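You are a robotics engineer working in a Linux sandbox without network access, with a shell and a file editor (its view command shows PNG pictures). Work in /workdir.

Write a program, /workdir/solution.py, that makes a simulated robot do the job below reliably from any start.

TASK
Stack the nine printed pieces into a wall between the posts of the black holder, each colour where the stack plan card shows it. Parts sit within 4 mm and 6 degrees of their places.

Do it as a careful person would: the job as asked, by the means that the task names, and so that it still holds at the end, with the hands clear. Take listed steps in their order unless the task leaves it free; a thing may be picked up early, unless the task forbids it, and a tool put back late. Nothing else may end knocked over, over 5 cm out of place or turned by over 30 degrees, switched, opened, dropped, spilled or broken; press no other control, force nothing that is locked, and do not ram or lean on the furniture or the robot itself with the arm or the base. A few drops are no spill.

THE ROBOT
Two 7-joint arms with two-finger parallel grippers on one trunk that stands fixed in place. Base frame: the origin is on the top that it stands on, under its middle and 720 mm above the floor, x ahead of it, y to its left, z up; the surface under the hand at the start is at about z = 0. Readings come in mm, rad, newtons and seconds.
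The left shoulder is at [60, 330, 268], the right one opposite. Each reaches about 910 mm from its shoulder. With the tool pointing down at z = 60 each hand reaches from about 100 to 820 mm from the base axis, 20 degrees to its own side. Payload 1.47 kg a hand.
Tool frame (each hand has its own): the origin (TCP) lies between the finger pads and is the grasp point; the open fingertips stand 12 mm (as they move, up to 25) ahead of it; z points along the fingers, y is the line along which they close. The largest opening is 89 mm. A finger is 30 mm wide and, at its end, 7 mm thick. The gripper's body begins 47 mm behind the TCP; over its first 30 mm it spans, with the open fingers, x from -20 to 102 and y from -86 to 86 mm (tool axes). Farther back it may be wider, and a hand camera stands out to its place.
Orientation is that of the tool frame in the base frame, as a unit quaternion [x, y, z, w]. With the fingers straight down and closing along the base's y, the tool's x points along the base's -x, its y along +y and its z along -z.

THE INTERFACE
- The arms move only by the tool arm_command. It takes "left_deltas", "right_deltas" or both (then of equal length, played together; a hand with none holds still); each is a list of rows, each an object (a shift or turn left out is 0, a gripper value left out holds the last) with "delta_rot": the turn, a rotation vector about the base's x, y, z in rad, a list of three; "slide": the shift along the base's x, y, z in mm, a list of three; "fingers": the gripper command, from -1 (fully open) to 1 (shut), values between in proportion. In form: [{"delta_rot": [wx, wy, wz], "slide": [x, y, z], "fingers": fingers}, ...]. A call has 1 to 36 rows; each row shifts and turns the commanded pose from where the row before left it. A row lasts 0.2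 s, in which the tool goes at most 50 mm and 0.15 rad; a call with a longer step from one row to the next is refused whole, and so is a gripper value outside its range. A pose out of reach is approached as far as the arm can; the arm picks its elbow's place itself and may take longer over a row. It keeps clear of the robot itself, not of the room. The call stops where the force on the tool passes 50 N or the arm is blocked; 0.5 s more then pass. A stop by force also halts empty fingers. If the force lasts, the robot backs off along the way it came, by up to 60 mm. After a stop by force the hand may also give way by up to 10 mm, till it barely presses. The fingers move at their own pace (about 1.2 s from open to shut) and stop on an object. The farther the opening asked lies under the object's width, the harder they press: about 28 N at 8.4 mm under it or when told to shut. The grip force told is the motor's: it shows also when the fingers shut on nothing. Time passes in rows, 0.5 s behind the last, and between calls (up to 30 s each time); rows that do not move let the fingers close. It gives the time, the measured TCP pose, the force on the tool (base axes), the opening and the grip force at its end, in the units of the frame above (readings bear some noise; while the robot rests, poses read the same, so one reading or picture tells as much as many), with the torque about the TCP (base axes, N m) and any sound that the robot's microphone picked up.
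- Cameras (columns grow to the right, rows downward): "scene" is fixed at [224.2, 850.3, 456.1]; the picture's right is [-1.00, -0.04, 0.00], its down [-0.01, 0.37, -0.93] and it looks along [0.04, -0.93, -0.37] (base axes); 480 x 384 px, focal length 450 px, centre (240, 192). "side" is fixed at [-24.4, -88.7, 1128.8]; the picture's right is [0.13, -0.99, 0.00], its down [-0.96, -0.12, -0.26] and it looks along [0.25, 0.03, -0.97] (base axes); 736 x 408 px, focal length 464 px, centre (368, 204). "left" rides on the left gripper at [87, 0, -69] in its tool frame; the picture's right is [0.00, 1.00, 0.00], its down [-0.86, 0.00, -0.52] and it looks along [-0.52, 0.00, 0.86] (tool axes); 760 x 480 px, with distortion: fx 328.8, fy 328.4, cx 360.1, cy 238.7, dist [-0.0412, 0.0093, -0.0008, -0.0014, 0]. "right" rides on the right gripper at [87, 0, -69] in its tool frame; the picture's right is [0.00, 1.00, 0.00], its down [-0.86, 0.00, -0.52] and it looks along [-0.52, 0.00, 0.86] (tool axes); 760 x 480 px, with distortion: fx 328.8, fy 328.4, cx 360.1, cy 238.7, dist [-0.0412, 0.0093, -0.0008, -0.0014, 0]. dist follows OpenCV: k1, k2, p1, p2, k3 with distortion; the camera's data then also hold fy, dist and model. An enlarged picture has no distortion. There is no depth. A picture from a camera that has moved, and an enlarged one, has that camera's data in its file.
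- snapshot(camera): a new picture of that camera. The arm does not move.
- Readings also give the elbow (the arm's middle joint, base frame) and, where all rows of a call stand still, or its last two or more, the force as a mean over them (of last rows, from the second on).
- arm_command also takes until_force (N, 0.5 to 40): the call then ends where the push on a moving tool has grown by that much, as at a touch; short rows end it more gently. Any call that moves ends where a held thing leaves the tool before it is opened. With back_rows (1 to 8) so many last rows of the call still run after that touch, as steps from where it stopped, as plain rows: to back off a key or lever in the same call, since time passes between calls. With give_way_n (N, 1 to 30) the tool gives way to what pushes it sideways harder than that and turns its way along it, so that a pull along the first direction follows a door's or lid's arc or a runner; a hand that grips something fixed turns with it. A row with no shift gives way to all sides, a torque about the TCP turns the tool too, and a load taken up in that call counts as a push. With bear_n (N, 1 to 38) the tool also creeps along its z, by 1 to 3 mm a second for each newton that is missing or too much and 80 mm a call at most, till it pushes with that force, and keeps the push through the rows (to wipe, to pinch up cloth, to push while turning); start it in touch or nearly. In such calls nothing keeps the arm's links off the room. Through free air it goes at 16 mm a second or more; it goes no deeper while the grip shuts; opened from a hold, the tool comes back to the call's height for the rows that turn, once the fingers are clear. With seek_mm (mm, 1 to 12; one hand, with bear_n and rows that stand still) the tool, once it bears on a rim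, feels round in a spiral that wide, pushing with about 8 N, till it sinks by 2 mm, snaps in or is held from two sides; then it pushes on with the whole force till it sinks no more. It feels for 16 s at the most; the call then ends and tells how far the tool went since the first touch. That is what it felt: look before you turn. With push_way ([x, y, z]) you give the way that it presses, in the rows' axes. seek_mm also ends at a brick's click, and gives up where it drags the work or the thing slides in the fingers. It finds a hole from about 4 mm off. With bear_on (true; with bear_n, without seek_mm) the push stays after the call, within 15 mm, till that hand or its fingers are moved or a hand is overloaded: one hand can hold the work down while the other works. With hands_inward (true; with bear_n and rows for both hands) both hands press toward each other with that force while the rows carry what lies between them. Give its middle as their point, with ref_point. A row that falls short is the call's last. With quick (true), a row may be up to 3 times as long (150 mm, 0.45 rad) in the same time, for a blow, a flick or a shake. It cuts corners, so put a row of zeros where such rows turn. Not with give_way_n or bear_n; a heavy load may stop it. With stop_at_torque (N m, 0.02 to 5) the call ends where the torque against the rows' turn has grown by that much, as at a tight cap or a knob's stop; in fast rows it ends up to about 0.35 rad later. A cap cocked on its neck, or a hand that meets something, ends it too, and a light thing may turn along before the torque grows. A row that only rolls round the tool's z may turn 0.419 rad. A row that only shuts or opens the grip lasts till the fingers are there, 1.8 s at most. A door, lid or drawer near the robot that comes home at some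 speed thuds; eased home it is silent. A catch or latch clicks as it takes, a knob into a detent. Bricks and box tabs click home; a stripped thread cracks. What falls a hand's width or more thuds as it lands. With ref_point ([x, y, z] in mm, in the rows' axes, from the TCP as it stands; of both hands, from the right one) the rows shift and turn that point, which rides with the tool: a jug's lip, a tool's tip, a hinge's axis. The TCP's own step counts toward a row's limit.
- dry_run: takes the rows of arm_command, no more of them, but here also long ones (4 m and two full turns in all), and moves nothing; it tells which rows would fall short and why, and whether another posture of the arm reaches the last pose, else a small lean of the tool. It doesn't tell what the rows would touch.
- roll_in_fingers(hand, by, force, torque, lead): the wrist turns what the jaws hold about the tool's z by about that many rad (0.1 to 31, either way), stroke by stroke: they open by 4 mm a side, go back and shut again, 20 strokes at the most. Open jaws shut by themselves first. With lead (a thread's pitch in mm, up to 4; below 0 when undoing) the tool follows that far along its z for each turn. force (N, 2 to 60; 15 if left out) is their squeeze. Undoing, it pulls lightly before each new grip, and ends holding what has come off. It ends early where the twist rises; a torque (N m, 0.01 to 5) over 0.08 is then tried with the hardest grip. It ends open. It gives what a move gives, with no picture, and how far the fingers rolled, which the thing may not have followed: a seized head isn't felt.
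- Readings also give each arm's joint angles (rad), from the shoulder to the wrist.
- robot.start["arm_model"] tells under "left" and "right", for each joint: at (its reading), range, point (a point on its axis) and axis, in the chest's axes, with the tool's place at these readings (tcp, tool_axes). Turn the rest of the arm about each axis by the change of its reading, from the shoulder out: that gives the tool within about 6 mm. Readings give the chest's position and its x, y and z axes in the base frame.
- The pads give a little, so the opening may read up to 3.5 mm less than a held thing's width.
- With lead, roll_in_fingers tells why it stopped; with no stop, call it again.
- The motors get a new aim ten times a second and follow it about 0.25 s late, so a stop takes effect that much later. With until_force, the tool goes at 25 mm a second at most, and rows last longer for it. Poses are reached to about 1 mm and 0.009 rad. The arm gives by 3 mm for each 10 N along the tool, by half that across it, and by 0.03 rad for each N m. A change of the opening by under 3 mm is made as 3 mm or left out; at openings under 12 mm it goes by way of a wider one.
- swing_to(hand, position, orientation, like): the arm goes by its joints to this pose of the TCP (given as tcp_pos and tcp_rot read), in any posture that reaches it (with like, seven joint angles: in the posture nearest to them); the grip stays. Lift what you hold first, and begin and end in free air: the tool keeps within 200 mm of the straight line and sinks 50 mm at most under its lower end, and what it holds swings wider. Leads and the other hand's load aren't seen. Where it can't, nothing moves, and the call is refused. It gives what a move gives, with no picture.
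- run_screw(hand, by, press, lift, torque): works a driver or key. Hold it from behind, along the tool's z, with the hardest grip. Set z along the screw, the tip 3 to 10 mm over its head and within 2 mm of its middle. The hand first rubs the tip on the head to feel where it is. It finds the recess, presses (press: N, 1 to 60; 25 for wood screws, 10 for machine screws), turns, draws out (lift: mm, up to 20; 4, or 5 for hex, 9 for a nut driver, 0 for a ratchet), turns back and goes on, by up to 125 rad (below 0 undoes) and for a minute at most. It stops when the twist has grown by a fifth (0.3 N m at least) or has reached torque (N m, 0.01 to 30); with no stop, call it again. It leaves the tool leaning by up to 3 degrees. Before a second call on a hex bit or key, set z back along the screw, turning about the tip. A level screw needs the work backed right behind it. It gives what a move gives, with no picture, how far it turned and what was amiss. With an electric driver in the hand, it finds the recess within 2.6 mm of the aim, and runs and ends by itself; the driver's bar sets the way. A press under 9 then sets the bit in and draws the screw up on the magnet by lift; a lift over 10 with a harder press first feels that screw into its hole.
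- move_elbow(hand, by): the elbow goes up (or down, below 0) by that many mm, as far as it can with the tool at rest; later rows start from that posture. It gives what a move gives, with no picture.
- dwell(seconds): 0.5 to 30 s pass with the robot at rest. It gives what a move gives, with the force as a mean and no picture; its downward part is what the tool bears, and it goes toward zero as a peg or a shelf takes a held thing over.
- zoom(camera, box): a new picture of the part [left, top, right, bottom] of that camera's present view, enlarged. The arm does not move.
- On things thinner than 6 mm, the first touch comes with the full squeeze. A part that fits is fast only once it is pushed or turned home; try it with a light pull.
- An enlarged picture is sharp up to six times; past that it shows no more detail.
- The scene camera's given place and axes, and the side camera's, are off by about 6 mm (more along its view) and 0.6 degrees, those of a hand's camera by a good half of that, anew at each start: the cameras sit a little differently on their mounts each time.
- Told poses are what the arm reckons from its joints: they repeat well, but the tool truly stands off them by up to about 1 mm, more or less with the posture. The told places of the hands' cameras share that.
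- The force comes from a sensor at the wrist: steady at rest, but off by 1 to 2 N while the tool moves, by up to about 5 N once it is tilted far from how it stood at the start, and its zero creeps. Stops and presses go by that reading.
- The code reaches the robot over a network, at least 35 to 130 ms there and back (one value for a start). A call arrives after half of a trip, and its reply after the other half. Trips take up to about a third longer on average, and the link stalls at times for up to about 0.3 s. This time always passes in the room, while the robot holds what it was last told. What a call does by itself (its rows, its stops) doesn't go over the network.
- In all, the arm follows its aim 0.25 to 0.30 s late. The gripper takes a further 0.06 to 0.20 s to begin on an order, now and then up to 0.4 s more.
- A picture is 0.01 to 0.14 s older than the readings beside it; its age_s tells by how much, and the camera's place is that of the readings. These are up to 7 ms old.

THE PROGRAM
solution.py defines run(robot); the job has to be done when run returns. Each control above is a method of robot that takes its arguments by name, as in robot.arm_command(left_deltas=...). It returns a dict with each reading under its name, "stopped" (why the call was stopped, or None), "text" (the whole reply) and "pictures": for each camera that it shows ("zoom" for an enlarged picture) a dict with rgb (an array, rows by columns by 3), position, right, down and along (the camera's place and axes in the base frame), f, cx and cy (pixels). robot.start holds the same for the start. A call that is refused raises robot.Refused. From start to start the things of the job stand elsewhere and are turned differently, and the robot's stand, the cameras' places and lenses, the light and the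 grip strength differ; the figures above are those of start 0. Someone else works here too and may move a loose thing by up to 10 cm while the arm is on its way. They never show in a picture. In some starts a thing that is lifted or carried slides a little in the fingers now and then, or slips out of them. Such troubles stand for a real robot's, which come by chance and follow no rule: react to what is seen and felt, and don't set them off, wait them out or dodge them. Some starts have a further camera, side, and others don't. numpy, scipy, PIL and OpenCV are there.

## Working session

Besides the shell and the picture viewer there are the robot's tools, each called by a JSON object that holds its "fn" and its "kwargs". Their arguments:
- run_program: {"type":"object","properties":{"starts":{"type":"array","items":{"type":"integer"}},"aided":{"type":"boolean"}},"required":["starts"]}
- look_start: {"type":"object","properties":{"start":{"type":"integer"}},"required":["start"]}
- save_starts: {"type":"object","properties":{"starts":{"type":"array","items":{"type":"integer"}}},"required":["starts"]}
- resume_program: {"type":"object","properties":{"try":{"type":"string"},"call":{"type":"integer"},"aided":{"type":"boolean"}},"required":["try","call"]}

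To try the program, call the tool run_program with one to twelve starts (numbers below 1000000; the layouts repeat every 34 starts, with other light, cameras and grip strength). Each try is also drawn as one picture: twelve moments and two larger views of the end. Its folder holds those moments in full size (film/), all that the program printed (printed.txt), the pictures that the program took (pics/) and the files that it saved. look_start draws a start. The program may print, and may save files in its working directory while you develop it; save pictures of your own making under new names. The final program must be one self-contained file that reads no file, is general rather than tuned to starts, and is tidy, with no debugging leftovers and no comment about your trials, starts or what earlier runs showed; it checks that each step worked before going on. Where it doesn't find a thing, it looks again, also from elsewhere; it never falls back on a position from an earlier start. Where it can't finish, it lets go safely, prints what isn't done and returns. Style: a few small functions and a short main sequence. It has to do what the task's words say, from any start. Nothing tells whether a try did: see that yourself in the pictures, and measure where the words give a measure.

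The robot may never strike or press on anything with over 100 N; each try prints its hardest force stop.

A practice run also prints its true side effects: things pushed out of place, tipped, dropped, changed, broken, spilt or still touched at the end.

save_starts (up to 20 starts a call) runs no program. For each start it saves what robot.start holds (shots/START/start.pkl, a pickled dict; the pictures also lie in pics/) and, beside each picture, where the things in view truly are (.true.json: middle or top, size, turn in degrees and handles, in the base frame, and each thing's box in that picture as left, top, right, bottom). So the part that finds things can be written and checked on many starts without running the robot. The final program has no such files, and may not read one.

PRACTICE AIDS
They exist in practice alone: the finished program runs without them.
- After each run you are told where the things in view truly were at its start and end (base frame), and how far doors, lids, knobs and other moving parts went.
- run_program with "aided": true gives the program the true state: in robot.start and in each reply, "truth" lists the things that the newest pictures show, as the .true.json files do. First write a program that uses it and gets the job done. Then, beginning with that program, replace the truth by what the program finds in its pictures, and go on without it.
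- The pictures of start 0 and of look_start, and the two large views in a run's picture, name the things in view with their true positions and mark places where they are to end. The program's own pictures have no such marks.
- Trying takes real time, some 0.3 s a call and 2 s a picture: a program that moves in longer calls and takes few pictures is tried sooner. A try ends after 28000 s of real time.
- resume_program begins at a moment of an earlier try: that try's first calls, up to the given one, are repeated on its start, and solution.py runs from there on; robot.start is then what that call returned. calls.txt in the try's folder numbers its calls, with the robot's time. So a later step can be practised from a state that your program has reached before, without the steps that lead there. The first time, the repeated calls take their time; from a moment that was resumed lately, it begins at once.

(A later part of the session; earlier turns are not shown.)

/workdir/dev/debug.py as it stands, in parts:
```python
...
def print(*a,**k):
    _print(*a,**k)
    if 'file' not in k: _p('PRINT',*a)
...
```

```bash
cd /workdir && python - <<'E'
import glob,cv2,numpy as np,json
ims=[]
for d in sorted(glob.glob('runs/018_*')):
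    f=sorted(glob.glob(d+'/pics/*.png'))[-2];im=cv2.imread(f);j=json.load(open(f[:-3]+'json'))
    a=np.degrees(np.arctan2(j['right'][2],-j['down'][2]))
    M=cv2.getRotationMatrix2D((360,240),a,1);M[:,2]+=(200-360,230-240)
    im=cv2.warpAffine(im,M,(400,320));cv2.putText(im,d.split('start')[1],(5,312),0,.6,(255,255,255),2);ims.append(im)
cv2.imwrite('dev/final_fronts.png',np.vstack([np.hstack(ims[i:i+4]) for i in (0,4,8)]))
E={230968:((332,-50,-90),'333 -7 333 49 332 -106 331 -134 333 -49 332 -7 333 35 333 -77 331 -148'),
854023:((282,-50,-90),'282 -8 282 49 282 -107 282 -134 282 -50 282 -8 282 34 282 -77 282 -147'),
914240:((282,-50,-90),'282 -8 282 48 282 -106 282 -134 282 -50 281 -8 282 34 283 -77 282 -148'),
586413:((332,-50,-90),'332 -7 332 48 332 -106 333 -134 332 -51 332 -9 332 33 332 -79 331 -148'),
693176:((332,300,-90),'332 342 333 398 332 244 333 216 333 300 332 342 333 383 332 273 332 202'),
659313:((282,-50,-90),'282 -8 282 48 282 -106 283 -134 282 -49 282 -8 282 34 283 -77 282 -147'),
80090:((376.3,189.3,-135),'406 220 445 259 337 149 317 130 376 189 406 219 435 249 357 170 308 121'),
213680:((332,-50,-90),'332 -8 333 48 332 -107 332 -135 332 -50 332 -8 333 34 333 -77 332 -148'),
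42525:((332,-50,-90),'332 -7 332 49 331 -106 332 -134 332 -51 332 -8 332 33 332 -78 332 -148'),
608252:((332,-50,-90),'332 -7 332 48 332 -107 333 -135 332 -49 332 -7 332 34 333 -77 332 -148'),
268050:((332,-50,-90),'333 -8 332 48 332 -106 332 -134 332 -50 332 -8 332 34 332 -77 332 -148'),
774549:((376.3,189.3,-135),'406 219 446 259 337 150 317 130 377 189 406 220 436 249 357 170 307 121')}
off=np.array([42,98,-56,-84,0,42,84,-28,-98])
for s,((x,y,h),t) in E.items():
    u=-np.array([np.cos(np.radians(h)),np.sin(np.radians(h))])
    print(s,'worst %.1f mm'%np.linalg.norm(np.array(t.split(),float).reshape(9,2)-(x,y)-off[:,None]*u,axis=1).max())
E
cmp solution.py runs/018_start608252/solution.py && echo same-file
```

```text
230968 worst 1.4 mm
854023 worst 1.0 mm
914240 worst 1.4 mm
586413 worst 1.0 mm
693176 worst 1.4 mm
659313 worst 1.4 mm
80090 worst 1.4 mm
213680 worst 1.4 mm
42525 worst 1.0 mm
608252 worst 1.4 mm
268050 worst 1.0 mm
774549 worst 1.0 mm
same-file
```

View /workdir/dev/final_fronts.png

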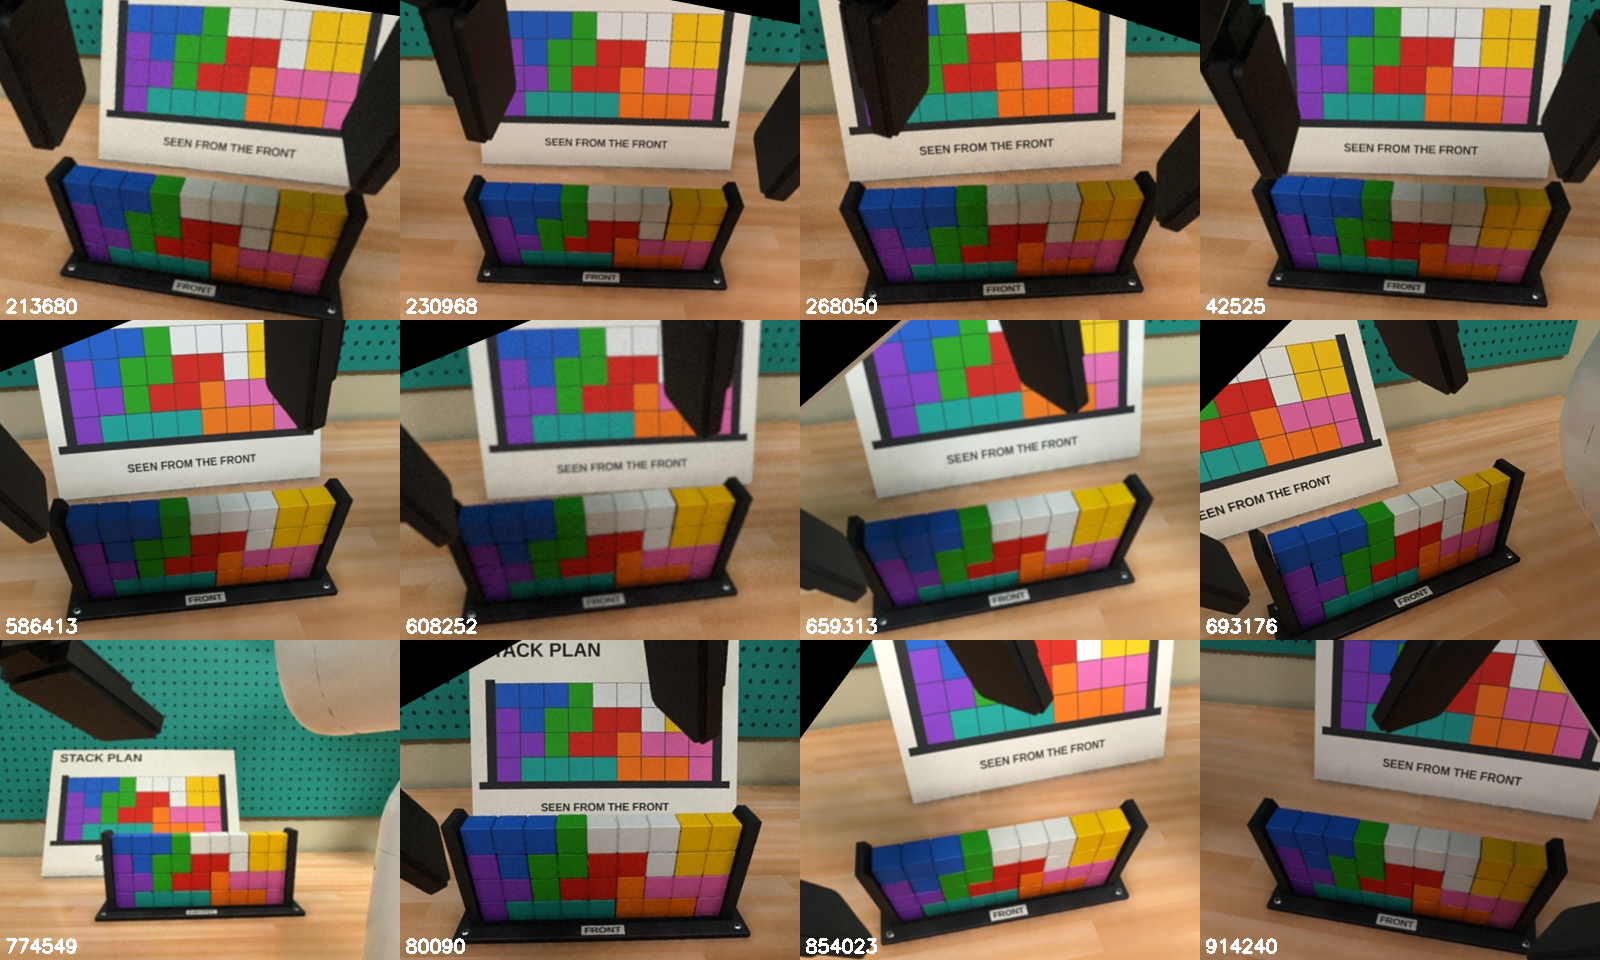

